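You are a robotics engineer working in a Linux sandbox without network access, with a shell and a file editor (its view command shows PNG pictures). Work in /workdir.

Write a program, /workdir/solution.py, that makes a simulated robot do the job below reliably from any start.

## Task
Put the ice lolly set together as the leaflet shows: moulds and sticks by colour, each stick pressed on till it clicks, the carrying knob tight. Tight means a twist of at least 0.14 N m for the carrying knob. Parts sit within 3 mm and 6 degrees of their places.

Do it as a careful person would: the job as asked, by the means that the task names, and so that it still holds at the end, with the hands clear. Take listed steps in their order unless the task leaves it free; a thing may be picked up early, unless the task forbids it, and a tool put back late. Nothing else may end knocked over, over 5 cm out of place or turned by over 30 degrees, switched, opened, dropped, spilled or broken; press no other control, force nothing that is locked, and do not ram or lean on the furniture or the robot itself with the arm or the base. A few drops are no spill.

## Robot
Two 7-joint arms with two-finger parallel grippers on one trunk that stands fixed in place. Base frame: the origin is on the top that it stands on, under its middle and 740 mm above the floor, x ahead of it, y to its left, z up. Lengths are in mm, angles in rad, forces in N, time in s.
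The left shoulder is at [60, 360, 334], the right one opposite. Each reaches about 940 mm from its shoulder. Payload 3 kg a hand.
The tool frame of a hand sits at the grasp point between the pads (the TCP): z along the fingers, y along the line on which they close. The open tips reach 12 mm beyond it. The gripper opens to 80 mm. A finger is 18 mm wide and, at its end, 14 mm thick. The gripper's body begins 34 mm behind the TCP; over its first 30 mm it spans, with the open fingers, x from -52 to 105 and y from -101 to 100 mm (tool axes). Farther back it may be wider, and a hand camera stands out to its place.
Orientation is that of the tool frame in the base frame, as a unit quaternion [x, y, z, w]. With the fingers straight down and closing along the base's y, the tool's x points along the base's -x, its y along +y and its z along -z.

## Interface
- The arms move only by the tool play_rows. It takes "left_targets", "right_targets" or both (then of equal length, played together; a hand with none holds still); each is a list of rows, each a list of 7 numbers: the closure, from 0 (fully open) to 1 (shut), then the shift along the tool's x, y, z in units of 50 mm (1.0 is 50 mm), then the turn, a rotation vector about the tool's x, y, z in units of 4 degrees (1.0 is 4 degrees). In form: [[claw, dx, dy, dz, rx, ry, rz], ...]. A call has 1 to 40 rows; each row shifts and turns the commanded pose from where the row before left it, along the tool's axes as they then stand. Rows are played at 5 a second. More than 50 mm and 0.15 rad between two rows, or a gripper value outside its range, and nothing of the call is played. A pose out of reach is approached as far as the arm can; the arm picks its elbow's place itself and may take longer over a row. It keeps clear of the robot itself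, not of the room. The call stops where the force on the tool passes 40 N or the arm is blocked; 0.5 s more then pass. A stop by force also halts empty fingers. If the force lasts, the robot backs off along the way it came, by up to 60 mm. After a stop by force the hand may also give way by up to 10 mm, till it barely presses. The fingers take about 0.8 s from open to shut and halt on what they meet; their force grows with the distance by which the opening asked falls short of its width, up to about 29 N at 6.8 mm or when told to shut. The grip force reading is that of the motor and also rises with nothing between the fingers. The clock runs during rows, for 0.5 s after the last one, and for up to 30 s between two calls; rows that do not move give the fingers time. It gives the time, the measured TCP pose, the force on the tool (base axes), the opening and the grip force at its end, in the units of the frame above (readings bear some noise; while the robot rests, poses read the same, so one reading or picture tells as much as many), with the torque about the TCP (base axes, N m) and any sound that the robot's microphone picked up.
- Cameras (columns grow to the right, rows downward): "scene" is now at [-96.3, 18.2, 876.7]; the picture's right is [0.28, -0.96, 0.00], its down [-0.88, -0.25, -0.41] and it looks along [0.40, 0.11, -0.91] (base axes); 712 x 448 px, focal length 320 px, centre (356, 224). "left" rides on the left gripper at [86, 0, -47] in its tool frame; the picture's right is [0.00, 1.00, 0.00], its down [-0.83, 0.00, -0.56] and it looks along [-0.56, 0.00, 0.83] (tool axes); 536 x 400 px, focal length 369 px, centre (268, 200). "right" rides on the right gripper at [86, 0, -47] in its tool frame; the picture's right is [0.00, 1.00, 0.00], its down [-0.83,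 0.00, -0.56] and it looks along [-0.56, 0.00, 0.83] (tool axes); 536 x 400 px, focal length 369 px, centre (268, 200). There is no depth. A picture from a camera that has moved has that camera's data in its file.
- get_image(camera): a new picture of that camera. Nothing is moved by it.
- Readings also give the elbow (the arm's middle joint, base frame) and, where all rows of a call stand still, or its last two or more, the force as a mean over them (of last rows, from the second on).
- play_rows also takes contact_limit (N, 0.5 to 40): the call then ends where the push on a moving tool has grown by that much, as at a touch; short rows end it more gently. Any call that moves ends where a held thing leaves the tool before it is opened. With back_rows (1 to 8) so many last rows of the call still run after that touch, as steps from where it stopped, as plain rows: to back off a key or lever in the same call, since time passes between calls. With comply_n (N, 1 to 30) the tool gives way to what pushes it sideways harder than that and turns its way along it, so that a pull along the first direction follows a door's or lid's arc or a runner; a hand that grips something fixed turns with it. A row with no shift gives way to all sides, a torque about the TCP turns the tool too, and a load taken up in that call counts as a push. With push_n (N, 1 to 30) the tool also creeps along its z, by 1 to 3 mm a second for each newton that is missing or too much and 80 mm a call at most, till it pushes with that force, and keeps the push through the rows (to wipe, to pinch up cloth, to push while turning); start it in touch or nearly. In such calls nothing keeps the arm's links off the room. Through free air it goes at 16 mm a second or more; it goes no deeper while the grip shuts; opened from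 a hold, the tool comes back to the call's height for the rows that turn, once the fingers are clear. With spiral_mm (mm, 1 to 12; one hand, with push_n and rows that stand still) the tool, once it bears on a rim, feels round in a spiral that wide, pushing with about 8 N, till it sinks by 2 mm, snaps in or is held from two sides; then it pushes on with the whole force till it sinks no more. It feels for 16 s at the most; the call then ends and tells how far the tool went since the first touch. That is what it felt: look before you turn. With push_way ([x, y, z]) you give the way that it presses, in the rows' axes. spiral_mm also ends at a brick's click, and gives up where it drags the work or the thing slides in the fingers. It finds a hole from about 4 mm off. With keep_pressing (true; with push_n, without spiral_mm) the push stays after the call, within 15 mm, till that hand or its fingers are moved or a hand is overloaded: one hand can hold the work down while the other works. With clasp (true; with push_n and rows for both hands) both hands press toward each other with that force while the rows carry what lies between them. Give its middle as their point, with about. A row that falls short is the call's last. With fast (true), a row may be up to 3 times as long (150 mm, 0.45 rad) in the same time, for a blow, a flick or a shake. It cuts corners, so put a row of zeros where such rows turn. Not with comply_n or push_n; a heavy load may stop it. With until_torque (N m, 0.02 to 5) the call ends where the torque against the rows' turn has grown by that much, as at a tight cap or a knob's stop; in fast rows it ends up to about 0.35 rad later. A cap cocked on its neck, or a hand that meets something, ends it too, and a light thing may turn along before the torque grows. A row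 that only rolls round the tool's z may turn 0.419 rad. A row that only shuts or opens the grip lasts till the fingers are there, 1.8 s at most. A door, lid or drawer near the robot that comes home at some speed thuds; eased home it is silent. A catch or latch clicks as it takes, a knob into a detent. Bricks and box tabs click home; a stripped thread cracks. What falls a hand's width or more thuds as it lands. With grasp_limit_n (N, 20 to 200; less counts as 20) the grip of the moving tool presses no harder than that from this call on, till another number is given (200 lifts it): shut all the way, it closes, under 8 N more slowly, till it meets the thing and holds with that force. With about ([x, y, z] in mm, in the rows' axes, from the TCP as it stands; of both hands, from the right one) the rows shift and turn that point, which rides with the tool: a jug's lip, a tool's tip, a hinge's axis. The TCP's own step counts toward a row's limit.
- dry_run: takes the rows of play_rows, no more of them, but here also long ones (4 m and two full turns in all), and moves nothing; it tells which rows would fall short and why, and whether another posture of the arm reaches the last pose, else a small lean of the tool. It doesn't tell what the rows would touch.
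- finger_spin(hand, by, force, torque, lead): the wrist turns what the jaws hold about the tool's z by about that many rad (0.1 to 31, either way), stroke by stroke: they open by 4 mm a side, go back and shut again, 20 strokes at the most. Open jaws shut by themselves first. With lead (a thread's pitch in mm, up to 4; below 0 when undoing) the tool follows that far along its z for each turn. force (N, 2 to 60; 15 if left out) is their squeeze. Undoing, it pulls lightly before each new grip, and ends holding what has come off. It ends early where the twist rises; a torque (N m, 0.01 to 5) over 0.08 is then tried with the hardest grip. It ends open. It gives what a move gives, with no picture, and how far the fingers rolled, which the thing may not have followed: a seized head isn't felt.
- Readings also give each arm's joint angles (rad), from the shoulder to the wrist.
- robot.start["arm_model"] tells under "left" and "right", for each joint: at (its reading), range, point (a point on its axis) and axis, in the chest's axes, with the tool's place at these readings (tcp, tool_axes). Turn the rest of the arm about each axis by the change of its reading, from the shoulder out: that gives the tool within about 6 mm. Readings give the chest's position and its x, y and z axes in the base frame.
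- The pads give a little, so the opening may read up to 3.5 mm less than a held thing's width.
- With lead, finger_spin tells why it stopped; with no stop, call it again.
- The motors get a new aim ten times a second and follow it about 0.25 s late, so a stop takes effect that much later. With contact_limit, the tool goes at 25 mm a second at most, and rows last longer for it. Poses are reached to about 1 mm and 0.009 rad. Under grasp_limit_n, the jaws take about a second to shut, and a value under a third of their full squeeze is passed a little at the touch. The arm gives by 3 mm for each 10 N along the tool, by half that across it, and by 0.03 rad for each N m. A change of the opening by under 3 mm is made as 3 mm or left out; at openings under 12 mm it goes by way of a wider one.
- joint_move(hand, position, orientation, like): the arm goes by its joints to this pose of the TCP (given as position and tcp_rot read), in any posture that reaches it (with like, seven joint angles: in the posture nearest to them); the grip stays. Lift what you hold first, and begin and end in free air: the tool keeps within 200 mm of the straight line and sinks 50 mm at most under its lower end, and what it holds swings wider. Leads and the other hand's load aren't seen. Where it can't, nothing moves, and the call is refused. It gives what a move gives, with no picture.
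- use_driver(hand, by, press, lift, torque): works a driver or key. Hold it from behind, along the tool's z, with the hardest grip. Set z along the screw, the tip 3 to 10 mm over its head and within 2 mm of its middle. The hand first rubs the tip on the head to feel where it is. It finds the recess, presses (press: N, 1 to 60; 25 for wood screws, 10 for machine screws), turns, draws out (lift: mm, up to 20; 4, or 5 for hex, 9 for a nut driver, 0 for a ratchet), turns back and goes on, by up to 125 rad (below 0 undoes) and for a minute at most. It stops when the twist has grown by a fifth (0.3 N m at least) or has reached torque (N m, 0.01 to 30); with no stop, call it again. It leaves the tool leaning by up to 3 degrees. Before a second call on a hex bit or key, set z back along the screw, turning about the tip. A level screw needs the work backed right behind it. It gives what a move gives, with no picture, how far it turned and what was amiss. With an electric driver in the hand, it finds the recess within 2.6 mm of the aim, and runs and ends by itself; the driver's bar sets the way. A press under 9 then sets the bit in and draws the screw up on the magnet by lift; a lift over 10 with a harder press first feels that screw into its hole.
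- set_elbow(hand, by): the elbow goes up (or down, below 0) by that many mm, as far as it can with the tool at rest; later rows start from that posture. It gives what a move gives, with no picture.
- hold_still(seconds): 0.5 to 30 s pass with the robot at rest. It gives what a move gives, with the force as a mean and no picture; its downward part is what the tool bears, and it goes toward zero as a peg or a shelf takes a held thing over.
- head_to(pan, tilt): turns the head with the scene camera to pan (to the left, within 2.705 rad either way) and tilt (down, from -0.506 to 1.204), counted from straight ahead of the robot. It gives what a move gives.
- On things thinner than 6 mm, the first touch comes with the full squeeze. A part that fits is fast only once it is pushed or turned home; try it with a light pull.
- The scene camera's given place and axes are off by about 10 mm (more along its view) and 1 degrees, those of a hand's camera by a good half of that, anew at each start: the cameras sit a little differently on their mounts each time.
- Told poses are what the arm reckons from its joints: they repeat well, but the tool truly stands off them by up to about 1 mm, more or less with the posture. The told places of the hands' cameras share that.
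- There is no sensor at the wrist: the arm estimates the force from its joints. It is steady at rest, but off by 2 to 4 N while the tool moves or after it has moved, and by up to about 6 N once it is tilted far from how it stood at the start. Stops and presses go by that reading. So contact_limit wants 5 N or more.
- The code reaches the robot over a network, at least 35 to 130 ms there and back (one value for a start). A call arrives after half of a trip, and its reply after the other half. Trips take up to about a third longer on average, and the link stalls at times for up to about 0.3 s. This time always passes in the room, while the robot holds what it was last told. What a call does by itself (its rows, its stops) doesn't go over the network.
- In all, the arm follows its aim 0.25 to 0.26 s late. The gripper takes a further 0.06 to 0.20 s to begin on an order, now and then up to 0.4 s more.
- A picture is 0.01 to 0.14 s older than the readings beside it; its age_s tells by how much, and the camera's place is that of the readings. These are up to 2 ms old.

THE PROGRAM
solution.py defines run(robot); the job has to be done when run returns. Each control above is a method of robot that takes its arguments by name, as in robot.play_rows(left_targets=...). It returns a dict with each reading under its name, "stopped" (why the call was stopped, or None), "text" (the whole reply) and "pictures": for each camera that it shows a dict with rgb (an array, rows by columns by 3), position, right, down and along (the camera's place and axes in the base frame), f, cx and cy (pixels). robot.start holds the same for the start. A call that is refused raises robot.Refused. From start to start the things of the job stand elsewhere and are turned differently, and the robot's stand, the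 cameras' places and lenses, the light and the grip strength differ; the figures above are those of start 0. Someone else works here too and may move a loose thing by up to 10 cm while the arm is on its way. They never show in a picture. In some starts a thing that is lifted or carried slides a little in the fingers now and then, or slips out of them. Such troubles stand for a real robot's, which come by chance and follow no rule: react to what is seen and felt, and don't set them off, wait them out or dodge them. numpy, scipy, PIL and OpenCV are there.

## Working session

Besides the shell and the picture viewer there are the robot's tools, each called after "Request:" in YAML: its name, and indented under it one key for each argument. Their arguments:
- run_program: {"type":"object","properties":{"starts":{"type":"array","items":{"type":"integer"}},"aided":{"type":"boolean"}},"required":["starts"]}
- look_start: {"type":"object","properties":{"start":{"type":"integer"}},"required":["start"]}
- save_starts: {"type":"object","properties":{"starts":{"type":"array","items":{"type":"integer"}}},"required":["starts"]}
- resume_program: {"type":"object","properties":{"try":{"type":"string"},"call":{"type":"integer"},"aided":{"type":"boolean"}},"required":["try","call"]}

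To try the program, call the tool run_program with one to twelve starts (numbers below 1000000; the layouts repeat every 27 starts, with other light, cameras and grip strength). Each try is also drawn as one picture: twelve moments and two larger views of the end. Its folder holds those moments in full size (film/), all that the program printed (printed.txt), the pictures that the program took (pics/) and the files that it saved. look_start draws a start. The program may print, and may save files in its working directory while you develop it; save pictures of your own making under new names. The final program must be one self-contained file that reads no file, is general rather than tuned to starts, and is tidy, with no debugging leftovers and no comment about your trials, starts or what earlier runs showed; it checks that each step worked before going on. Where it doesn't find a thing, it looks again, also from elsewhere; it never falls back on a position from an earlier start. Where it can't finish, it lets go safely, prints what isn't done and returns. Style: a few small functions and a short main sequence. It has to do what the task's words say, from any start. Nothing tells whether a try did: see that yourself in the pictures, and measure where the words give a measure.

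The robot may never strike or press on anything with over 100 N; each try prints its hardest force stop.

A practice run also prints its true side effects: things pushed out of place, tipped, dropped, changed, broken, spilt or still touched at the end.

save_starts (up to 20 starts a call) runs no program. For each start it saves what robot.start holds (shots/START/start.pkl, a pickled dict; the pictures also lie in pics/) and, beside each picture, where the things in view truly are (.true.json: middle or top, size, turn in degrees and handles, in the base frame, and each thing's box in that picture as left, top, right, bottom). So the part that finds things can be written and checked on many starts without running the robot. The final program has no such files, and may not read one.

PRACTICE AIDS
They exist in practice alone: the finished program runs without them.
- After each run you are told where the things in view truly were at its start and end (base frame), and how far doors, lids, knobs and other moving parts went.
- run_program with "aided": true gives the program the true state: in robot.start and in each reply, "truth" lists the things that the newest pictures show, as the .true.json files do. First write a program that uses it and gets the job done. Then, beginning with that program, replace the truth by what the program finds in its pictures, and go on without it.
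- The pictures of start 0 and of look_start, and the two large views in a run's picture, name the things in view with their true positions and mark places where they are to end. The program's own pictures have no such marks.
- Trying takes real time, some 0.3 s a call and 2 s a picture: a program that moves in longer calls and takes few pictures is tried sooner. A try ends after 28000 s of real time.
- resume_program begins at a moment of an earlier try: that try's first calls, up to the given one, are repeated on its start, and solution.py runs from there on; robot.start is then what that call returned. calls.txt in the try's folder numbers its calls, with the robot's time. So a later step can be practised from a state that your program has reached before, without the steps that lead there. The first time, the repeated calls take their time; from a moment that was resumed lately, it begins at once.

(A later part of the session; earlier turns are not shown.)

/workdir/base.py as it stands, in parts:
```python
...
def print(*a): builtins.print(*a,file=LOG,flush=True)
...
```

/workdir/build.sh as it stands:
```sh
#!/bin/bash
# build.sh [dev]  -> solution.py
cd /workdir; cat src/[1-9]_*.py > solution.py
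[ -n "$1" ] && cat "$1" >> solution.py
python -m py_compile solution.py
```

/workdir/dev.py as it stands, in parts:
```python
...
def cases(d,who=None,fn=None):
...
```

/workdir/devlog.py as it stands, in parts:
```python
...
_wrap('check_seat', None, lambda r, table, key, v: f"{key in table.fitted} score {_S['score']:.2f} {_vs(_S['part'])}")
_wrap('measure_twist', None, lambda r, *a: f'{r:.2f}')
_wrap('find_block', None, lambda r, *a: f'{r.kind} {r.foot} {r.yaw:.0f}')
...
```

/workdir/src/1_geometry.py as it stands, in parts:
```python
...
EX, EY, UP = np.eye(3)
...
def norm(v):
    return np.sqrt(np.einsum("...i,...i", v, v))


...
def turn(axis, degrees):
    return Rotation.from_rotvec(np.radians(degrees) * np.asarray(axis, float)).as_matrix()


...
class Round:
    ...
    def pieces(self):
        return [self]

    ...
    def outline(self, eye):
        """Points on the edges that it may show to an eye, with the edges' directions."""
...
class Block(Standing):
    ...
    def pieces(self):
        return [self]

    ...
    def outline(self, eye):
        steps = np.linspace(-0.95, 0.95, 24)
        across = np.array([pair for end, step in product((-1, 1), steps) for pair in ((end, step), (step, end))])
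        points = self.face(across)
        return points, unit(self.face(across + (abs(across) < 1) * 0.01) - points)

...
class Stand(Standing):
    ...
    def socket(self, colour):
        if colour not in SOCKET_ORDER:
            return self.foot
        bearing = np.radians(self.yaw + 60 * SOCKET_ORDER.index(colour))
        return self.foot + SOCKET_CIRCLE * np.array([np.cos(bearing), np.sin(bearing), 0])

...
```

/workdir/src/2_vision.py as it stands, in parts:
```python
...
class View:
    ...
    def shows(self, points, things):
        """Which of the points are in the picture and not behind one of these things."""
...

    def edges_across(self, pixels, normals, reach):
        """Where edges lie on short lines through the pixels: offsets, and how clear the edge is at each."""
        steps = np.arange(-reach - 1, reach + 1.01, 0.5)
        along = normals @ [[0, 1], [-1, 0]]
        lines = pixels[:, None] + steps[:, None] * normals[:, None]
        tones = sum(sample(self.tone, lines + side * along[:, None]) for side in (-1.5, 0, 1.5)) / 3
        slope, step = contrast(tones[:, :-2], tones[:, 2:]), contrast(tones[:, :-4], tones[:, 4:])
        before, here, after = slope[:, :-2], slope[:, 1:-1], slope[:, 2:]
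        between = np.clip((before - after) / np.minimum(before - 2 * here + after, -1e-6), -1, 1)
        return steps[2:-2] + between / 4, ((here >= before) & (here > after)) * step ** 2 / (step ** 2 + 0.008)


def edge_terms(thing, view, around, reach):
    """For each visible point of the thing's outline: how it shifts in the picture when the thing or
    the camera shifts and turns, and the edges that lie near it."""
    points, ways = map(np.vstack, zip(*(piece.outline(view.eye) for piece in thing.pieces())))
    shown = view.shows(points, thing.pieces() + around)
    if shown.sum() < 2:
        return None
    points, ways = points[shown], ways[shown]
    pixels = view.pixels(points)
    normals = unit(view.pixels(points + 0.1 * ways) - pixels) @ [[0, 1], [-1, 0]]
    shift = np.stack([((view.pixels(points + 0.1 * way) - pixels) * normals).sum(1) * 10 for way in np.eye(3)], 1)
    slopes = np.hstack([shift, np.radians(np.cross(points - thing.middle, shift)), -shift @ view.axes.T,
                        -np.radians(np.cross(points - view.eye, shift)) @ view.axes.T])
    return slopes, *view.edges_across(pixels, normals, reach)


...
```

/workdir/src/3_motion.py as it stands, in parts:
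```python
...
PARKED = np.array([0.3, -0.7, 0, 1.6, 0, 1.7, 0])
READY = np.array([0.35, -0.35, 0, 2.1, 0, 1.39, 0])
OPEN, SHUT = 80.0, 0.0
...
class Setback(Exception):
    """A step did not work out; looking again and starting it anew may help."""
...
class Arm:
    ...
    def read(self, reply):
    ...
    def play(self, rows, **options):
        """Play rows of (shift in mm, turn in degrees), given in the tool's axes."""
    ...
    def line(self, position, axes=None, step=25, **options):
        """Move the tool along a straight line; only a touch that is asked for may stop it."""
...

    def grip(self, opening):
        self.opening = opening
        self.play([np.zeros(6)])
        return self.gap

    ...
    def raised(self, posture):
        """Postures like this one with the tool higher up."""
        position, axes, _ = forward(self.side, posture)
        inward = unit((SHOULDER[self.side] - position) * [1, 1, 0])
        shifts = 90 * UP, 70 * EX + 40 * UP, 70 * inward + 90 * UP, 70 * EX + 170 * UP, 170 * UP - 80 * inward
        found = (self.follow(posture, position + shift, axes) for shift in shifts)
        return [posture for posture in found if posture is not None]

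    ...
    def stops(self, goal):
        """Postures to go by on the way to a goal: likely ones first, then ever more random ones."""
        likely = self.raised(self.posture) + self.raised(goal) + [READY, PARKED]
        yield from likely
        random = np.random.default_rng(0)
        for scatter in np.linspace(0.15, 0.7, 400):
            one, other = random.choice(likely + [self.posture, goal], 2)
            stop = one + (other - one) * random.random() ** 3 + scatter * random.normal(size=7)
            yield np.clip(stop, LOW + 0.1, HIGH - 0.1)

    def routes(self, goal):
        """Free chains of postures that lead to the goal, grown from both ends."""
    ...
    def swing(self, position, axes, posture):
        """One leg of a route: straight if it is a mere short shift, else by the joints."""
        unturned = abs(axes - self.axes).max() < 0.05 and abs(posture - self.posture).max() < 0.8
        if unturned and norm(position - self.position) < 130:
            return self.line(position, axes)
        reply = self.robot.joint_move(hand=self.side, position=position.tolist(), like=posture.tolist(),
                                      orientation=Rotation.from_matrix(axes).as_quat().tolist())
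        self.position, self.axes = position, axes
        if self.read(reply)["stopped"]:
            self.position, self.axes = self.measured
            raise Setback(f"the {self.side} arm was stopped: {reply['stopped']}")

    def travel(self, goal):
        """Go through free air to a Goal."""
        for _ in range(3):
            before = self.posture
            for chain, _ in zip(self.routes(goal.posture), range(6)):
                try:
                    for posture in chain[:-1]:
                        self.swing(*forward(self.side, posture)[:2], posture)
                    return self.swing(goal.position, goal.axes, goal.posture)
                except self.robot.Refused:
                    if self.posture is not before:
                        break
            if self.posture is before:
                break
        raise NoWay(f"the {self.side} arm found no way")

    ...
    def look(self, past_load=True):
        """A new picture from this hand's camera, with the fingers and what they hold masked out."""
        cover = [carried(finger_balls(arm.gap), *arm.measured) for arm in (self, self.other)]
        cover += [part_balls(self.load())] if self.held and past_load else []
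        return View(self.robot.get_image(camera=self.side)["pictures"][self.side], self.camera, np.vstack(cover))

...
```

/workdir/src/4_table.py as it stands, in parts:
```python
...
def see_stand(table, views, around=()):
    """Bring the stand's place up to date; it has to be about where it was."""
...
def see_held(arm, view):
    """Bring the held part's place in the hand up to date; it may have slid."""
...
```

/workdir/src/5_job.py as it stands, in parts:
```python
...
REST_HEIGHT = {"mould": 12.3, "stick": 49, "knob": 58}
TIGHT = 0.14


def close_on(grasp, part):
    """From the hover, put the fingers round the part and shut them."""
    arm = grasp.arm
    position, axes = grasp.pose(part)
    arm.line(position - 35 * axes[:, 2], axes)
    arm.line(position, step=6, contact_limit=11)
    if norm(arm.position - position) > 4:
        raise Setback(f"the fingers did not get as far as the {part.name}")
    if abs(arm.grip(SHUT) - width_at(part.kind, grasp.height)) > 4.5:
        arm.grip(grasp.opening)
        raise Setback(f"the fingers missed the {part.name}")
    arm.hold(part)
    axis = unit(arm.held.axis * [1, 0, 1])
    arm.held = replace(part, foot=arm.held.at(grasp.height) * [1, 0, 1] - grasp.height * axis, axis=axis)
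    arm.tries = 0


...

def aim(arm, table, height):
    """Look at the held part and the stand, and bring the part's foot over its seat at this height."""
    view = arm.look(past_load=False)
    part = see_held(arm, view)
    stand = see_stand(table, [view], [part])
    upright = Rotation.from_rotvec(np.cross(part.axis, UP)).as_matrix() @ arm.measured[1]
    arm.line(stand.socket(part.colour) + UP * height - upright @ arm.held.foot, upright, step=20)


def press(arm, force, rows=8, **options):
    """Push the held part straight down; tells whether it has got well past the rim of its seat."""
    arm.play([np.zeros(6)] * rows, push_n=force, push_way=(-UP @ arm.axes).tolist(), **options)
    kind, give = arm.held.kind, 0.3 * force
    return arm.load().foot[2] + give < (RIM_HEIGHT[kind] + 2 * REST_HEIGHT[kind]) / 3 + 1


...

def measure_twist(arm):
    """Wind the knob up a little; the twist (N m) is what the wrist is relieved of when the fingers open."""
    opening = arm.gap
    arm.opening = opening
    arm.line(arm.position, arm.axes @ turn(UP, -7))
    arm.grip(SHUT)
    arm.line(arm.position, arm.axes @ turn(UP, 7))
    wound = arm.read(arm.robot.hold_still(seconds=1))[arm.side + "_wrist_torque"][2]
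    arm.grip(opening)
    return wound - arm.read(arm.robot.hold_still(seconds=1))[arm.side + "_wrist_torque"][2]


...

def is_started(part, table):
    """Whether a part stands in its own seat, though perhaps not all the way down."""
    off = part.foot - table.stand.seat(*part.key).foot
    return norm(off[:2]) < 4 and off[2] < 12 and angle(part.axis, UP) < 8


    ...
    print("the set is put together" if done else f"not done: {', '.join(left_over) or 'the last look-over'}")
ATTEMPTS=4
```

```bash
cd /workdir && python - <<'E'
s=open('src/5_job.py').read()
old=s[s.index("def measure_twist"):s.index("def is_started")]
new='''def wrist_twist(arm):
    return arm.read(arm.robot.hold_still(seconds=0.6))[arm.side + "_wrist_torque"][2]


def last_turn(arm):
    """Turn the knob on in small steps, bearing down so that the stand stays put; returns the twist that it took."""
    position, axes, opening = arm.position, arm.axes, arm.gap
    arm.opening = opening
    arm.line(position, axes @ turn(UP, -20))
    arm.grip(SHUT)
    arm.play([np.zeros(6)] * 6, push_n=10, keep_pressing=True)
    slack = wrist_twist(arm)
    for _ in range(16):
        arm.play([[0, 0, 0, 0, 0, 0.75]] * 2, push_n=10, keep_pressing=True)
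        wound = wrist_twist(arm)
        if wound - slack > 3 * TIGHT:
            break
    arm.grip(opening)
    released = wrist_twist(arm)
    arm.line(position, axes)
    return wound - max(slack, released)


def tighten(arm, table):
    """Screw the gripped knob down until it is measured to be tight, with room for the wrist's error."""
    key, arm.held = arm.held.key, None
    for _ in range(7):
        reply = arm.read(arm.robot.finger_spin(hand=arm.side, by=14, force=15, torque=0.12, lead=1.25))
        arm.position, arm.axes = arm.measured
        if reply["stopped"] and last_turn(arm) > 2 * TIGHT:
            return table.done_up.add(key)


'''
s=s.replace(old,new)
old=s[s.index("def aim("):s.index("def press(")]
new='''def aim(arm, table, height):
    """Look at the held part and, if it is in sight, the stand; bring the part's foot over its seat at this height."""
    view = arm.look(past_load=False)
    part = see_held(arm, view)
    stand = see_stand(table, [view], [part]) if view.seen_outline(table.stand, [part]) > 120 else table.stand
    upright = Rotation.from_rotvec(np.cross(part.axis, UP)).as_matrix() @ arm.measured[1]
    arm.feel(stand.socket(part.colour) + UP * height - upright @ arm.held.foot, upright)


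'''
s=s.replace(old,new)
s=s.replace('''    arm.line(position, step=6, contact_limit=11)
    if norm(arm.position - position) > 4:
        raise Setback(f"the fingers did not get as far as the {part.name}")
''','''    arm.feel(position, axes)
''')
s=s.replace("TIGHT = 0.14\n","TIGHT = 0.14  # N m\nATTEMPTS = 4\n").replace("\nATTEMPTS=4","")
open('src/5_job.py','w').write(s)

s=open('src/3_motion.py').read()
s=s.replace('''    def grip(self, opening):''','''    def feel(self, position, axes):
        """Move along a straight line slowly, and give up at a touch."""
        self.line(position, axes, step=6, contact_limit=11)
        if norm(self.position - position) > 4:
            raise Setback(f"the {self.side} hand met something on its way")

    def grip(self, opening):''')
s=s.replace("likely = self.raised(self.posture) + self.raised(goal) + [READY, PARKED]","likely = self.raised(goal) + self.raised(self.posture) + [READY, PARKED]")
s=s.replace("if unturned and norm(position - self.position) < 130:","if unturned and norm(position - self.position) < 200:")
s=s.replace("zip(self.routes(goal.posture), range(6))","zip(self.routes(goal.posture), range(14))")
open('src/3_motion.py','w').write(s)

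s=open('src/2_vision.py').read()
s=s.replace('''    def edges_across(self''','''    def outline(self, thing, around):
        """The points of a thing's outline that the picture shows, with the outline's direction at each."""
        points, ways = map(np.vstack, zip(*(piece.outline(self.eye) for piece in thing.pieces())))
        shown = self.shows(points, thing.pieces() + around)
        return points[shown], ways[shown]

    def edges_across(self''')
s=s.replace('''    points, ways = map(np.vstack, zip(*(piece.outline(view.eye) for piece in thing.pieces())))
    shown = view.shows(points, thing.pieces() + around)
    if shown.sum() < 2:
        return None
    points, ways = points[shown], ways[shown]
''','''    points, ways = view.outline(thing, around)
    if len(points) < 2:
        return None
''')
open('src/2_vision.py','w').write(s)
s=open('src/5_job.py').read()
s=s.replace("stand = see_stand(table, [view], [part]) if view.seen_outline(table.stand, [part]) > 120 else table.stand","stand = see_stand(table, [view], [part]) if len(view.outline(table.stand, [part])[0]) > 120 else table.stand")
open('src/5_job.py','w').write(s)
E
sed -i "s/_wrap('measure_twist'/_wrap('last_turn'/" devlog.py
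cat > /tmp/cnt.py <<'E'
exec(open('/workdir/dev.py').read())
for d in sys.argv[1:]:
    print(d,[(len(c['a'][1][0].outline(c['a'][0],c['a'][3])[0]),round(float(c['r'][1]),2)) for c in cases(d,['see_stand'],'refine') if len(c['a'][1])==1])
E
python /tmp/cnt.py 021_start15 021_start0; grep -B6 -A3 "white mould slipped" runs/021_start18/log.txt | cut -c1-250
```

```text
021_start15 [(673, 0.75), (384, 0.72), (598, 0.78), (777, 0.69), (404, 0.7), (738, 0.68), (607, 0.6), (250, 0.73), (726, 0.68), (232, 0.71), (224, 0.49), (565, 0.55), (276, 0.61), (430, 0.5), (661, 0.52), (821, 0.61), (559, 0.54), (886, 0.56), (1126, 0.56), (779, 0.62), (1156, 0.66), (794, 0.6), (795, 0.54), (864, 0.56), (514, 0.55), (618, 0.49), (665, 0.58), (947, 0.6), (892, 0.56), (811, 0.6), (944, 0.62), (955, 0.56), (830, 0.58), (1475, 0.56), (1158, 0.54), (1358, 0.57), (1104, 0.55), (1035, 0.5), (1048, 0.56), (1261, 0.32), (1256, 0.62)]
021_start0 [(0, 0.0), (1, 0.0), (3, 0.0)]
[ 98   162] check_seat -> True score 0.63 yellow mould mid [ 285.2 -104.4   49.9] tilt 0.5 | err [ 0.2  0.6 -0.1] true tilt 0 
[ 98   162] advance ======== ('mould', 'white')
[ 98   162] choose_grasp -> right h66 pitch 0 d0 open 55 cost 1.9 z [  0.1   0.  -10. ] 
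[101   166] see_again -> white mould mid [269.5 231.8  43. ] tilt 0.0 | err [0.5 0.8 1. ] true tilt 0 score 0.56 
[104   171] close_on -> gap 37.1 at [269.2 231.4  71.4] 
[106   174]     joint_move right {} [259.9 170.9 207. ] gap 0.0 F [-0.3 -0.7  0. ] stopped (right hand): the held thing left the tool; the commanded pose is now the measured one thud
[106   174] !! put_in the white mould slipped out of the fingers
[123   199] find_block -> leaflet [566.7 -38.8   0. ] 0 
[123   199] find_block -> mould holder [344.5 225.1   0. ] -5 
[123   199] find_block -> stick holder [ 340.5 -268.9    0. ] -0 
```

```bash
cd /workdir && ./build.sh devlog.py
```

```text
(no output)
```

Request:
run_program:
  starts: [0,18,9,21]
  aided: true

```text
start 0: the program ran to its end; ended at 374 s after 185 calls; force stops 0; side effects: none; picture: runs/023_start0/film.png
truly, at the start (base frame, mm): ice lolly stand middle [193.0, 59.0, 32.0], turned 103.0 degrees; red lolly mould middle [299.0, 304.0, 42.0], turned -94.0 degrees; yellow lolly mould middle [223.0, 379.0, 42.0], turned -94.0 degrees; green lolly mould middle [214.0, 239.0, 42.0], turned -94.0 degrees; blue lolly mould middle [294.0, 234.0, 42.0], turned -94.0 degrees; purple lolly mould middle [303.0, 374.0, 42.0], turned -94.0 degrees; white lolly mould middle [219.0, 309.0, 42.0], turned -94.0 degrees; red lolly stick middle [212.0, -248.0, 43.0], turned -171.0 degrees; yellow lolly stick middle [341.0, -116.0, 46.0], turned -91.0 degrees; green lolly stick middle [260.0, -184.0, 46.0], turned -91.0 degrees; blue lolly stick middle [261.0, -114.0, 46.0], turned -91.0 degrees; purple lolly stick middle [340.0, -186.0, 46.0], turned -91.0 degrees; white lolly stick middle [338.0, -256.0, 46.0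], turned -91.0 degrees; carrying knob middle [419.0, 350.0, 22.0], turned -138.0 degrees; bread crumbs canister middle [750.0, -100.0, 285.0], turned 19.0 degrees; rice vinegar bottle middle [750.0, 250.0, 320.0], turned -11.0 degrees
truly, at the end (base frame, mm): ice lolly stand middle [194.0, 59.0, 32.0], turned 104.0 degrees; red lolly mould middle [299.0, 304.0, 42.0], turned -94.0 degrees; yellow lolly mould middle [401.0, -360.0, 16.0], turned 36.0 degrees; green lolly mould middle [134.0, 76.0, 50.0], turned 2.0 degrees; blue lolly mould middle [149.0, 16.0, 50.0], turned -26.0 degrees; purple lolly mould middle [209.0, -2.0, 50.0], turned -30.0 degrees; white lolly mould middle [219.0, 309.0, 42.0], turned -94.0 degrees; red lolly stick middle [212.0, -248.0, 43.0], turned -171.0 degrees; yellow lolly stick middle [341.0, -116.0, 46.0], turned -91.0 degrees; green lolly stick middle [260.0, -184.0, 46.0], turned -91.0 degrees; blue lolly stick middle [261.0, -114.0, 46.0], turned -91.0 degrees; purple lolly stick middle [340.0, -186.0, 46.0], turned -91.0 degrees; white lolly stick middle [338.0, -256.0, 46.0], turned -91.0 degrees; carrying knob middle [419.0, 349.0, 22.0], turned -140.0 degrees
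setback: the yellow mould slipped out of the fingers
setback: the yellow mould slipped out of the fingers
setback: the right arm found no way
setback: the yellow mould was laid down to be taken anew
not done: yellow mould, white mould, red mould, blue stick, green stick, purple stick, yellow stick, white stick, red stick, grey knob

start 18: the program ran to its end; ended at 860 s after 422 calls; force stops 0; side effects: none; picture: runs/023_start18/film.png
truly, at the start (base frame, mm): ice lolly stand middle [278.0, -44.0, 32.0], turned -84.0 degrees; red lolly mould middle [349.0, 224.0, 42.0], turned -95.0 degrees; yellow lolly mould middle [276.0, 301.0, 42.0], turned -95.0 degrees; green lolly mould middle [263.0, 161.0, 42.0], turned -95.0 degrees; blue lolly mould middle [343.0, 154.0, 42.0], turned -95.0 degrees; purple lolly mould middle [355.0, 293.0, 42.0], turned -95.0 degrees; white lolly mould middle [269.0, 231.0, 42.0], turned -95.0 degrees; red lolly stick middle [202.0, -343.0, 18.0], turned 73.0 degrees; yellow lolly stick middle [380.0, -200.0, 46.0], turned -90.0 degrees; green lolly stick middle [300.0, -270.0, 46.0], turned -90.0 degrees; blue lolly stick middle [300.0, -200.0, 46.0], turned -90.0 degrees; purple lolly stick middle [380.0, -270.0, 46.0], turned -90.0 degrees; white lolly stick middle [422.0, -439.0, 24.0], turned -27.0 degrees; carrying knob middle [427.0, 259.0, 31.0], turned 130.0 degrees; ice lolly set leaflet middle [565.0, -40.0, 133.0], turned -90.0 degrees; stick holder middle [340.0, -270.0, 22.0], turned -90.0 degrees
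truly, at the end (base frame, mm): ice lolly stand middle [276.0, -42.0, 32.0], turned -86.0 degrees; red lolly mould middle [225.0, -77.0, 50.0], turned -128.0 degrees; yellow lolly mould middle [280.0, -104.0, 50.0], turned -88.0 degrees; green lolly mould middle [332.0, -70.0, 50.0], turned -97.0 degrees; blue lolly mould middle [327.0, -8.0, 50.0], turned -126.0 degrees; purple lolly mould middle [272.0, 20.0, 50.0], turned -68.0 degrees; white lolly mould middle [221.0, -15.0, 50.0], turned -48.0 degrees; red lolly stick middle [225.0, -77.0, 83.0], turned 111.0 degrees; yellow lolly stick middle [280.0, -104.0, 83.0], turned -82.0 degrees; green lolly stick middle [332.0, -70.0, 83.0], turned -113.0 degrees; blue lolly stick middle [327.0, -8.0, 83.0], turned -82.0 degrees; purple lolly stick middle [272.0, 20.0, 83.0], turned -72.0 degrees; white lolly stick middle [221.0, -15.0, 83.0], turned -14.0 degrees; carrying knob middle [276.0, -42.0, 91.0], turned -177.0 degrees
setback: the blue mould slipped out of the fingers
setback: the blue mould slipped out of the fingers
the set is put together

start 9: the program ran to its end; ended at 871 s after 402 calls; force stops 0; side effects: none; picture: runs/023_start9/film.png
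truly, at the start (base frame, mm): ice lolly stand middle [196.0, 32.0, 32.0], turned 92.0 degrees; red lolly mould middle [286.0, 289.0, 42.0], turned -85.0 degrees; yellow lolly mould middle [200.0, 352.0, 42.0], turned -85.0 degrees; green lolly mould middle [213.0, 212.0, 42.0], turned -85.0 degrees; blue lolly mould middle [292.0, 220.0, 42.0], turned -85.0 degrees; purple lolly mould middle [279.0, 359.0, 42.0], turned -85.0 degrees; white lolly mould middle [206.0, 282.0, 42.0], turned -85.0 degrees; red lolly stick middle [263.0, -289.0, 46.0], turned -90.0 degrees; yellow lolly stick middle [343.0, -149.0, 46.0], turned -90.0 degrees; green lolly stick middle [263.0, -219.0, 46.0], turned -90.0 degrees; blue lolly stick middle [235.0, -110.0, 46.0], turned -113.0 degrees; purple lolly stick middle [343.0, -219.0, 46.0], turned -90.0 degrees; white lolly stick middle [337.0, -334.0, 44.0], turned -28.0 degrees; carrying knob middle [343.0, 351.0, 31.0], turned 162.0 degrees; rice vinegar bottle middle [750.0, 200.0, 320.0], turned -11.0 degrees; bread crumbs canister middle [750.0, -150.0, 285.0], turned 19.0 degrees
truly, at the end (base frame, mm): ice lolly stand middle [186.0, 17.0, 32.0], turned -16.0 degrees; red lolly mould middle [201.0, -43.0, 50.0], turned 109.0 degrees; yellow lolly mould middle [246.0, 0.0, 50.0], turned -153.0 degrees; green lolly mould middle [230.0, 60.0, 50.0], turned -103.0 degrees; blue lolly mould middle [171.0, 77.0, 50.0], turned -152.0 degrees; white lolly mould middle [141.0, -26.0, 50.0], turned -147.0 degrees; red lolly stick middle [201.0, -43.0, 83.0], turned -177.0 degrees; yellow lolly stick middle [246.0, 0.0, 83.0], turned -178.0 degrees; green lolly stick middle [230.0, 60.0, 83.0], turned 53.0 degrees; blue lolly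 stick middle [171.0, 77.0, 83.0], turned 111.0 degrees; purple lolly stick middle [126.0, 34.0, 83.0], turned -176.0 degrees; white lolly stick middle [141.0, -26.0, 83.0], turned -144.0 degrees; carrying knob middle [186.0, 17.0, 91.0], turned -129.0 degrees
setback: the carrying knob is not where it was
setback: the stand is not where it was
setback: the carrying knob is not where it was
the set is put together

start 21: the program ran to its end; ended at 620 s after 351 calls; force stops 0; side effects: none; picture: runs/023_start21/film.png
truly, at the start (base frame, mm): ice lolly stand middle [206.0, 70.0, 32.0], turned -79.0 degrees; red lolly mould middle [293.0, 291.0, 42.0], turned -90.0 degrees; yellow lolly mould middle [213.0, 360.0, 42.0], turned -90.0 degrees; green lolly mould middle [214.0, 220.0, 42.0], turned -90.0 degrees; blue lolly mould middle [294.0, 221.0, 42.0], turned -90.0 degrees; purple lolly mould middle [293.0, 361.0, 42.0], turned -90.0 degrees; white lolly mould middle [213.0, 290.0, 42.0], turned -90.0 degrees; red lolly stick middle [186.0, -291.0, 23.0], turned -168.0 degrees; yellow lolly stick middle [330.0, -100.0, 46.0], turned -90.0 degrees; green lolly stick middle [250.0, -170.0, 46.0], turned -90.0 degrees; blue lolly stick middle [250.0, -100.0, 46.0], turned -90.0 degrees; purple lolly stick middle [330.0, -170.0, 46.0], turned -90.0 degrees; white lolly stick middle [330.0, -240.0, 46.0], turned -90.0 degrees; carrying knob middle [361.0, 336.0, 31.0], turned 22.0 degrees; bread crumbs canister middle [750.0, -100.0, 285.0], turned 19.0 degrees; rice vinegar bottle middle [750.0, 250.0, 320.0], turned -11.0 degrees
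truly, at the end (base frame, mm): ice lolly stand middle [206.0, 71.0, 32.0], turned -79.0 degrees; red lolly mould middle [160.0, 30.0, 50.0], turned -138.0 degrees; yellow lolly mould middle [218.0, 9.0, 50.0], turned -80.0 degrees; green lolly mould middle [265.0, 51.0, 50.0], turned -120.0 degrees; blue lolly mould middle [252.0, 111.0, 50.0], turned -81.0 degrees; purple lolly mould middle [194.0, 132.0, 50.0], turned -29.0 degrees; red lolly stick middle [186.0, -291.0, 23.0], turned -168.0 degrees; yellow lolly stick middle [218.0, 9.0, 83.0], turned -140.0 degrees; green lolly stick middle [265.0, 51.0, 83.0], turned -90.0 degrees; blue lolly stick middle [252.0, 111.0, 83.0], turned -112.0 degrees; purple lolly stick middle [194.0, 132.0, 83.0], turned -100.0 degrees; white lolly stick middle [147.0, 91.0, 83.0], turned -98.0 degrees; carrying knob middle [357.0, 347.0, 31.0], turned 90.0 degrees
setback: the white mould is not where it was
setback: the white stick will not go home
setback: the white stick is nowhere to be seen
setback: the white stick is nowhere to be seen
not done: white stick, red stick, grey knob
```

```bash
cd /workdir && grep -n "" runs/023_start9/log.txt | sed -n '/knob.*grey/,$p' | cut -c1-240 | head -90
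```

```text
161:[241   418] advance ======== ('knob', 'grey')
162:[245   426] see_again -> carrying knob mid [345.2 355.8  32.4] tilt 81.3 | err [ 0.2 -0.2  1.4] true tilt 81 score 0.51 
163:[245   426] choose_grasp -> left h75 pitch -45 d0 open 56 cost 6.4 z [-5.8  1.3 -8.1] 
164:[248   433] see_again -> carrying knob mid [345.5 355.5  32. ] tilt 80.8 | err [ 0.5 -0.5  1. ] true tilt 81 score 0.50 
165:[251   438] close_on -> gap 36.2 at [378.6 347.1  37.1] 
166:[255   445] see_held -> held [54.6  0.9 53.4] [-40.6  -0.4 -40.4] scores 0.51 0.51 carrying knob mid [197.4  27.7 190.4] tilt 0.7 | err [ 1.4 -1.3  0.4] true tilt 0 
167:[255   445] see_stand -> [198.1  28.6   0.6] 90.5 | err [ 1.1 -0.4] 0.5 edges 0.52 
168:[257   449] see_held -> held [54.1  1.1 53.4] [-40.4  -0.2 -40.6] scores 0.51 0.51 carrying knob mid [197.9  28.1 119.8] tilt 0.3 | err [ 0.9 -0.9  0.8] true tilt 0 
169:[257   449] see_stand -> [198.7  28.3   1.1] 90.5 | err [ 1.7 -0.7] 0.5 edges 0.42 
170:[260   453]     play_rows left {'push_n': 8} [197.5  29.2 134.2] gap 36.2 F [-2.8  3.   8.5]  
171:[260   453] press -> True foot z 58.2 
172:[263   456] see_stand -> [198.3  28.5   0.9] 90.3 | err [ 1.3 -0.5] 0.3 edges 0.49 
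173:[263   456] check_seat -> False score 0.47 carrying knob mid [198.7  28.6  99.3] tilt 0.5 | err [ 1.7 -0.4  0.3] true tilt 0 
174:[263   456] advance ======== ('knob', 'grey')
175:[263   456] choose_grasp -> left h75 pitch 0 d0 open 56 cost 3.8 z [ -0.1   0.  -10. ] 
176:[266   460] !! see_again the carrying knob is not where it was
177:[281   484] find_block -> leaflet [ 511.1 -103.3    0. ] -0 
178:[281   484] find_block -> mould holder [281.2 288.3   0. ] -85 
179:[281   484] find_block -> stick holder [ 303.7 -218.9    0. ] 0 
180:[281   484] take_stock -> missing [] stand [197.8  28.8   0. ] 90.5 | err [ 0.8 -0.2] 0.5  (3s)
181:[281   484] advance ======== ('knob', 'grey')
182:[281   484] choose_grasp -> right h75 pitch 0 d0 open 56 cost 6.1 z [  0.   0. -10.] 
183:[284   493] see_again -> carrying knob mid [198.5  30.2  97.4] tilt 0.0 | err [ 1.5  1.2 -1.6] true tilt 0 score 0.50 
184:[287   498] close_on -> gap 36.2 at [198.8  30.2 131.5] 
185:[288   563]     finger_spin right {'by': 14, 'force': 15, 'torque': 0.12, 'lead': 1.25} [188.9  26.2 128.8] gap 55.7 F [2.1 0.8 1.9]  
186:[288   563]        {'t': 562.6, 'fingers rolled': 13.998, 'strokes': 7}
187:[289   618]     finger_spin right {'by': 14, 'force': 15, 'torque': 0.12, 'lead': 1.25} [186.9  18.4 127. ] gap 55.7 F [ 0.8 -0.3 -0.8]  
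188:[289   618]        {'t': 617.8, 'fingers rolled': 13.998, 'strokes': 6}
189:[290   680]     finger_spin right {'by': 14, 'force': 15, 'torque': 0.12, 'lead': 1.25} [186.2  16.9 124.9] gap 55.7 F [ 1.6 -0.5  2.4] the twist at the wrist rose to the torque asked for 
190:[290   680]        {'t': 680.4, 'fingers rolled': 11.589, 'strokes': 7}
191:[293   685]     play_rows right {'push_n': 10, 'keep_pressing': True} [186.2  17.1 124.6] gap 36.2 F [-0.1 -3.9 12.5]  
192:[295   687]     play_rows right {'push_n': 10, 'keep_pressing': True} [186.1  17.1 124.6] gap 36.2 F [ 0.2 -2.3  8. ]  
193:[297   689]     play_rows right {'push_n': 10, 'keep_pressing': True} [186.2  17.1 124.6] gap 36.2 F [ 0.3 -3.2  8.7]  
194:[299   691]     play_rows right {'push_n': 10, 'keep_pressing': True} [186.2  17.2 124.6] gap 36.2 F [-0.1 -5.3 12. ]  
195:[301   693]     play_rows right {'push_n': 10, 'keep_pressing': True} [186.2  17.2 124.5] gap 36.2 F [ 0.4 -3.2  6.8]  
196:[303   696]     play_rows right {'push_n': 10, 'keep_pressing': True} [186.2  17.3 124.5] gap 36.2 F [ 1.  -4.9 10.3]  
197:[305   698]     play_rows right {'push_n': 10, 'keep_pressing': True} [186.2  17.4 124.5] gap 36.2 F [ 0.4 -6.4 11. ]  
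198:[307   700]     play_rows right {'push_n': 10, 'keep_pressing': True} [186.2  17.4 124.5] gap 36.2 F [ 1.  -5.4 11.4]  
199:[309   702]     play_rows right {'push_n': 10, 'keep_pressing': True} [186.2  17.4 124.5] gap 36.2 F [ 1.  -2.9 10.6]  
200:[311   704]     play_rows right {'push_n': 10, 'keep_pressing': True} [186.2  17.4 124.5] gap 36.2 F [ 1.2 -1.3  7.1]  
201:[315   708] last_turn -> 0.23 
202:[316   721]     finger_spin right {'by': 14, 'force': 15, 'torque': 0.12, 'lead': 1.25} [186.4  16.7 121.4] gap 55.4 F [ 0.3 -0.1  2.5] the twist at the wrist rose to the torque asked for 
203:[316   721]        {'t': 721.1, 'fingers rolled': 0.0, 'strokes': 2}
204:[319   726]     play_rows right {'push_n': 10, 'keep_pressing': True} [186.4  17.  121.2] gap 36.2 F [ 1.3 -5.  12.8]  
205:[321   728]     play_rows right {'push_n': 10, 'keep_pressing': True} [186.5  17.  121.3] gap 36.2 F [ 1.3 -5.1 10. ]  
206:[323   730]     play_rows right {'push_n': 10, 'keep_pressing': True} [186.6  17.  121.2] gap 36.2 F [ 0.5 -5.  12.7]  
207:[325   732]     play_rows right {'push_n': 10, 'keep_pressing': True} [186.6  17.  121.2] gap 36.2 F [ 0.  -4.   9.7]  
208:[327   734]     play_rows right {'push_n': 10, 'keep_pressing': True} [186.5  17.  121.2] gap 36.2 F [ 0.8 -4.1  7.6]  
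209:[331   739] last_turn -> 0.68 
210:[334   742] !! see_stand the stand is not where it was
211:[351   768] find_block -> leaflet [ 511.  -102.9    0. ] -0 
212:[351   768] find_block -> mould holder [280.9 288.2   0. ] -85 
213:[351   768] find_block -> stick holder [ 303.6 -219.     0. ] 0 
214:[351   768] take_stock -> missing [] stand [186.1  16.7   0. ] 344.3 | err [ 0.1 -0.3] 0.3  (3s)
215:[351   768] advance ======== ('knob', 'grey')
216:[351   768] choose_grasp -> right h75 pitch 0 d0 open 56 cost 5.5 z [ -0.1   0.1 -10. ] 
217:[355   778] !! see_again the carrying knob is not where it was
218:[373   807] find_block -> leaflet [ 511.1 -100.2    0. ] -0 
219:[373   807] find_block -> mould holder [281.  288.3   0. ] -85 
220:[373   807] find_block -> stick holder [ 303.7 -219.     0. ] 0 
221:[373   807] take_stock -> missing [] stand [186.2  16.7   0. ] 344.3 | err [ 0.2 -0.3] 0.3  (3s)
222:[373   807] advance ======== ('knob', 'grey')
223:[373   807] choose_grasp -> left h75 pitch 0 d0 open 56 cost 5.7 z [ -0.   0. -10.] 
224:[377   818] see_again -> carrying knob mid [185.   16.1  89.7] tilt 0.0 | err [-1.  -0.9 -1.3] true tilt 0 score 0.44 
225:[380   823] close_on -> gap 36.0 at [184.3  16.1 123.7] 
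226:[381   835]     finger_spin left {'by': 14, 'force': 15, 'torque': 0.12, 'lead': 1.25} [184.4  16.2 123.7] gap 55.7 F [ 0.4  0.7 -0.2] the twist at the wrist rose to the torque asked for 
227:[381   835]        {'t': 835.4, 'fingers rolled': 0.0, 'strokes': 2}
228:[384   840]     play_rows left {'push_n': 10, 'keep_pressing': True} [184.8  15.7 123.6] gap 36.0 F [-1.   4.1 10.8]  
229:[386   842]     play_rows left {'push_n': 10, 'keep_pressing': True} [184.8  15.8 123.6] gap 36.0 F [-2.1  4.1 10.6]  
230:[388   844]     play_rows left {'push_n': 10, 'keep_pressing': True} [184.8  15.7 123.6] gap 36.0 F [-2.1  4.7 10. ]  
231:[392   849] last_turn -> 0.46 
232:[395   851] see_stand -> [185.8  16.6   1.9] 344.1 | err [-0.2 -0.4] 0.1 edges 0.55 
233:[395   851] check_seat -> True score 0.42 carrying knob mid [185.3  16.5  90.8] tilt 0.4 | err [-0.7 -0.5 -0.2] true tilt 0 
234:[401   862] see_stand -> [185.7  16.4   1.1] 344.1 | err [-0.3 -0.6] 0.1 edges 0.54 
235:[401   862] check_seat -> True score 0.53 blue stick mid [170.7  76.6  84.4] tilt 0.2 | err [-0.3 -0.4  1.4] true tilt 0 
236:[401   862] see_stand -> [185.7  16.4   1.2] 344.0 | err [-0.3 -0.6] 0.0 edges 0.53 
237:[401   862] check_seat -> True score 0.57 green stick mid [230.3  59.6  83.8] tilt 0.6 | err [ 0.3 -0.4  0.8] true tilt 0 
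238:[401   862] see_stand -> [185.8  16.4   1.2] 344.0 | err [-0.2 -0.6] 0.0 edges 0.54 
239:[401   862] check_seat -> True score 0.50 purple stick mid [125.7  33.2  84.1] tilt 0.5 | err [-0.3 -0.8  1.1] true tilt 0 
240:[401   862] see_stand -> [185.7  16.4   1.1] 344.0 | err [-0.3 -0.6] 0.0 edges 0.54 
241:[401   862] check_seat -> True score 0.50 yellow stick mid [245.7  -0.6  84.7] tilt 0.3 | err [-0.3 -0.6  1.7] true tilt 0 
242:[401   862] see_stand -> [185.8  16.4   1. ] 344.1 | err [-0.2 -0.6] 0.1 edges 0.54 
243:[401   862] check_seat -> True score 0.45 white stick mid [141.  -26.6  84.7] tilt 0.3 | err [ 0.  -0.6  1.7] true tilt 0 
244:[401   862] see_stand -> [185.7  16.4   1.1] 344.1 | err [-0.3 -0.6] 0.1 edges 0.53 
245:[401   862] check_seat -> True score 0.57 red stick mid [200.8 -43.9  84.8] tilt 0.4 | err [-0.2 -0.9  1.8] true tilt 0 
246:[401   862] see_stand -> [185.7  16.3   1.2] 344.0 | err [-0.3 -0.7] 0.0 edges 0.55 
247:[401   862] check_seat -> True score 0.46 carrying knob mid [186.   16.8  91.8] tilt 0.1 | err [-0.  -0.2  0.8] true tilt 0 
248:[402   871] end, cpu 78
```

```bash
cd /workdir && grep -v find_block runs/023_start0/log.txt | cut -c1-230 | sed -n '4,200p'
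```

```text
      carrying knob [418.2 350.3  23.9] 97
      red stick [ 212.1 -247.8   42.7] 13 (15s)
[ 30    47] advance ======== ('mould', 'blue')
[ 30    47] choose_grasp -> right h66 pitch -30 d0 open 55 cost 4.5 z [-3.2  3.8 -8.6] (5s)
[ 33    72] see_again -> blue mould mid [292.7 236.9  41.5] tilt 0.0 | err [-1.3  2.9 -0.5] true tilt 0 score 0.50 
[ 36    77] close_on -> gap 36.8 at [292.6 237.2  69.8] 
[ 39    80] see_held -> held [35.5 -0.6 52.6] [-29.2  -0.1 -49.3] scores 0.49 0.65 blue mould mid [150.5  18.5 190.4] tilt 0.6 | err [0.5 1.5 2.4] true tilt 0 
[ 41    85] see_held -> held [34.6 -0.3 53.1] [-28.1  -0.4 -49.9] scores 0.54 0.53 blue mould mid [147.3  17.3  86.4] tilt 1.0 | err [0.3 1.3 2.4] true tilt 0 
[ 41    85] see_stand -> [192.9  60.6   0. ] 103.4 | err [-0.1  1.6] 0.4 edges 0.54 
[ 43    88]     play_rows right {'contact_limit': 9} [143.9  17.1  96.4] gap 36.8 F [ 0.9 -2.7  1.3] stopped in row 3 (right hand): the force on the tool changed by as much as was asked; the commanded pose now lies on the row's li
[ 44    90]     play_rows right {'push_n': 8} [143.7  16.7  89. ] gap 36.8 F [ 0.9 -2.3  2.1]  
[ 44    90] press -> False foot z 25.8 
[ 45   100]     play_rows right {'push_n': 9, 'spiral_mm': 3} [146.7  15.3  76.7] gap 35.9 F [ 3.3 -3.9  1.8] stopped in row 8 (right hand): it sank and bears again, or is held from two sides; the commanded pose is now the measure
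[ 45   100]        {'t': 100.0, 'the right tool went since the first touch': [2.8, -1.8, -0.7]}
[ 45   100] press -> True foot z 13.5 
[ 48   102] see_stand -> [194.1  60.1   0. ] 104.3 | err [0.1 1.1] 0.3 edges 0.59 
[ 48   102] check_seat -> True score 0.46 blue mould mid [149.4  17.1  50.8] tilt 0.2 | err [0.4 1.1 0.8] true tilt 0 
[ 48   102] advance ======== ('mould', 'green')
[ 48   102] choose_grasp -> right h66 pitch -30 d0 open 55 cost 6.0 z [-3.2  3.8 -8.7] (4s)
[ 51   110] see_again -> green mould mid [212.2 242.2  41.4] tilt 0.0 | err [-1.8  3.2 -0.6] true tilt 0 score 0.50 
[ 54   115] close_on -> gap 36.8 at [212.4 242.3  70. ] 
[ 57   119] see_held -> held [36.4 -0.8 52.8] [-27.5   0.4 -50.3] scores 0.48 0.59 green mould mid [138.8  80.7 190.2] tilt 1.6 | err [0.8 1.7 2.2] true tilt 0 
[ 57   119] see_stand -> [193.4  59.2  -0.3] 104.1 | err [-0.6  0.2] 0.1 edges 0.63 
[ 59   124] see_held -> held [35.5 -0.5 55.1] [-30.1  -0.  -48.8] scores 0.50 0.57 green mould mid [130.7  73.6  84.9] tilt 3.1 | err [-2.3 -0.4 -0.1] true tilt 2 
[ 59   124] see_stand -> [194.1  60.8   0.9] 104.3 | err [0.1 1.8] 0.3 edges 0.45 
[ 61   126]     play_rows right {'contact_limit': 9} [133.7  76.4  98.5] gap 36.1 F [ 1.5 -1.9  2.2] stopped in row 4 (right hand): the force on the tool changed by as much as was asked; the commanded pose now lies on the row's li
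[ 62   128]     play_rows right {'push_n': 8} [133.4  76.5  98. ] gap 36.1 F [ 0.4 -3.5  7.4]  
[ 62   128] press -> False foot z 32.5 
[ 63   133]     play_rows right {'push_n': 9, 'spiral_mm': 3} [132.3  75.3  78.2] gap 36.1 F [ 0.5 -2.   2.2] stopped in row 8 (right hand): it sank and bears again, or is held from two sides; the commanded pose is now the measure
[ 63   133]        {'t': 132.6, 'the right tool went since the first touch': [-1.0, -1.1, -20.0]}
[ 63   133] press -> True foot z 12.7 
[ 66   135] see_stand -> [194.4  60.9   0.3] 104.4 | err [0.4 1.9] 0.4 edges 0.57 
[ 66   135] check_seat -> True score 0.52 green mould mid [134.3  77.3  50.6] tilt 0.2 | err [0.3 1.3 0.6] true tilt 0 
[ 66   135] advance ======== ('mould', 'purple')
[ 66   135] choose_grasp -> right h66 pitch -15 d0 open 55 cost 3.0 z [-1.5  2.  -9.7] 
[ 69   140] see_again -> purple mould mid [302.1 375.2  42.2] tilt 0.0 | err [-0.9  1.2  0.2] true tilt 0 score 0.49 
[ 72   145] close_on -> gap 37.0 at [302.1 374.8  70.4] 
[ 75   149] see_held -> held [17.9 -1.4 60.5] [-13.6   0.7 -55.7] scores 0.47 0.62 purple mould mid [212.4   2.3 190.3] tilt 1.4 | err [1.4 1.3 3.3] true tilt 1 
[ 75   149] see_stand -> [194.4  59.9   0.9] 104.3 | err [0.4 0.9] 0.3 edges 0.58 
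[ 77   154] see_held -> held [17.1 -1.3 60.5] [-13.6   0.3 -55.7] scores 0.59 0.60 purple mould mid [208.9  -0.1  87.2] tilt 0.3 | err [1.9 1.9 3.2] true tilt 1 
[ 77   154] see_stand -> [194.   60.1   0.9] 104.3 | err [0.  1.1] 0.3 edges 0.49 
[ 79   158]     play_rows right {'contact_limit': 9} [207.7  -0.7  78.5] gap 36.3 F [ 1.5 -2.   2.7] stopped in row 6 (right hand): the force on the tool changed by as much as was asked; the commanded pose now lies on the row's li
[ 80   160]     play_rows right {'push_n': 8} [207.6  -0.8  78.5] gap 36.3 F [ 2.2 -1.7  8.3]  
[ 80   160] press -> True foot z 15.6 
[ 83   162] see_stand -> [194.1  60.    0.9] 104.2 | err [0.1 1. ] 0.2 edges 0.54 
[ 83   162] check_seat -> True score 0.50 purple mould mid [209.5  -0.2  50.9] tilt 1.0 | err [0.5 1.8 0.9] true tilt 0 
[ 83   162] advance ======== ('mould', 'yellow')
[ 83   162] choose_grasp -> right h66 pitch -15 d0 open 55 cost 4.0 z [-2.3  0.  -9.7] 
[ 87   170] see_again -> yellow mould mid [222.8 379.7  42.8] tilt 0.0 | err [-0.2  0.7  0.8] true tilt 0 score 0.49 
[ 90   175] close_on -> gap 37.6 at [222.3 379.7  71.8] 
[ 93   182]     play_rows right {} [178.1 119.8 216.3] gap 0.0 F [ 2.  -2.3  1.4] stopped in row 8 (right hand): the held thing left the tool; the commanded pose is now the measured one thud
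[ 93   182] !! put_in the yellow mould slipped out of the fingers
[110   209] take_stock -> missing [] stand [193.6  59.2   0. ] 104.2 | err [-0.4  0.2] 0.2 
      yellow mould [150.9 201.7  20.1] 83
      carrying knob [418.3 349.3  24. ] 97
      red stick [ 211.3 -247.6   41.6] 10 (14s)
[110   209] advance ======== ('mould', 'yellow')
[114   229] see_again -> yellow mould mid [150.7 201.9  18.1] tilt 82.6 | err [-0.3  0.9  2.1] true tilt 83 score 0.59 
[114   229] choose_grasp -> right h66 pitch -105 d7 open 55 cost 29.1 z [-3.8  0.5 -9.2] (6s)
[117   238] see_again -> yellow mould mid [151.4 201.9  18.7] tilt 83.5 | err [0.4 0.9 2.7] true tilt 83 score 0.63 
[120   242] close_on -> gap 37.0 at [126.3 208.4  28.8] 
[121   244]     play_rows right {} [126.7 207.7 119.9] gap 0.0 F [ 1.6 -2.1  1.8] stopped in row 5 (right hand): the held thing left the tool; the commanded pose is now the measured one 
[121   244] !! start_part the yellow mould slipped out of the fingers
[140   273] take_stock -> missing [] stand [193.7  59.1   0. ] 104.2 | err [-0.3  0.1] 0.2 
      yellow mould [147.4 210.1  19.3] 84
      carrying knob [418.4 349.4  23.8] 97
      red stick [ 211.8 -247.5   42.5] 11 (12s)
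[140   273] advance ======== ('mould', 'yellow')
[144   290] see_again -> yellow mould mid [147.4 210.3  17.7] tilt 83.0 | err [0.4 1.3 1.7] true tilt 83 score 0.57 
[144   290] choose_grasp -> right h66 pitch -105 d0 open 55 cost 26.3 z [-3.1  2.2 -9.3] (6s)
[147   298] see_again -> yellow mould mid [147.3 209.9  18.4] tilt 83.9 | err [0.3 0.9 2.4] true tilt 83 score 0.62 
[150   303] close_on -> gap 37.2 at [122.7 223.5  21.5] 
[151   304]    REFUSED joint_move right [312. -22. 148.] it found no way there; nothing moved
[152   307]    REFUSED joint_move right [312. -22. 148.] it found no way there; nothing moved
[154   312]    REFUSED joint_move right [ 300. -420.  111.] it found no way there; nothing moved
[154   312]    REFUSED joint_move right [ 300. -420.  111.] it found no way there; nothing moved
[155   313]    REFUSED joint_move right [ 300. -420.  111.] it found no way there; nothing moved
[155   313] !! set_down the right arm found no way
[170   336] take_stock -> missing [] stand [193.6  59.2   0. ] 104.2 | err [-0.4  0.2] 0.2 
      carrying knob [418.3 349.3  24.2] 97
      red stick [ 211.3 -247.4   42. ] 10
      white stick [ 336.  -255.    45.8] 9 (17s)
[170   336] advance ======== ('mould', 'yellow')
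[174   362]     play_rows right {'contact_limit': 8} [ 419.8 -389.6   21.8] gap 35.9 F [ 0.  -0.6  1.8] stopped in row 6 (right hand): the force on the tool changed by as much as was asked; the commanded pose now lies on the row's
[176   365] !! start_part the yellow mould was laid down to be taken anew
[180   374] end, cpu 89
```

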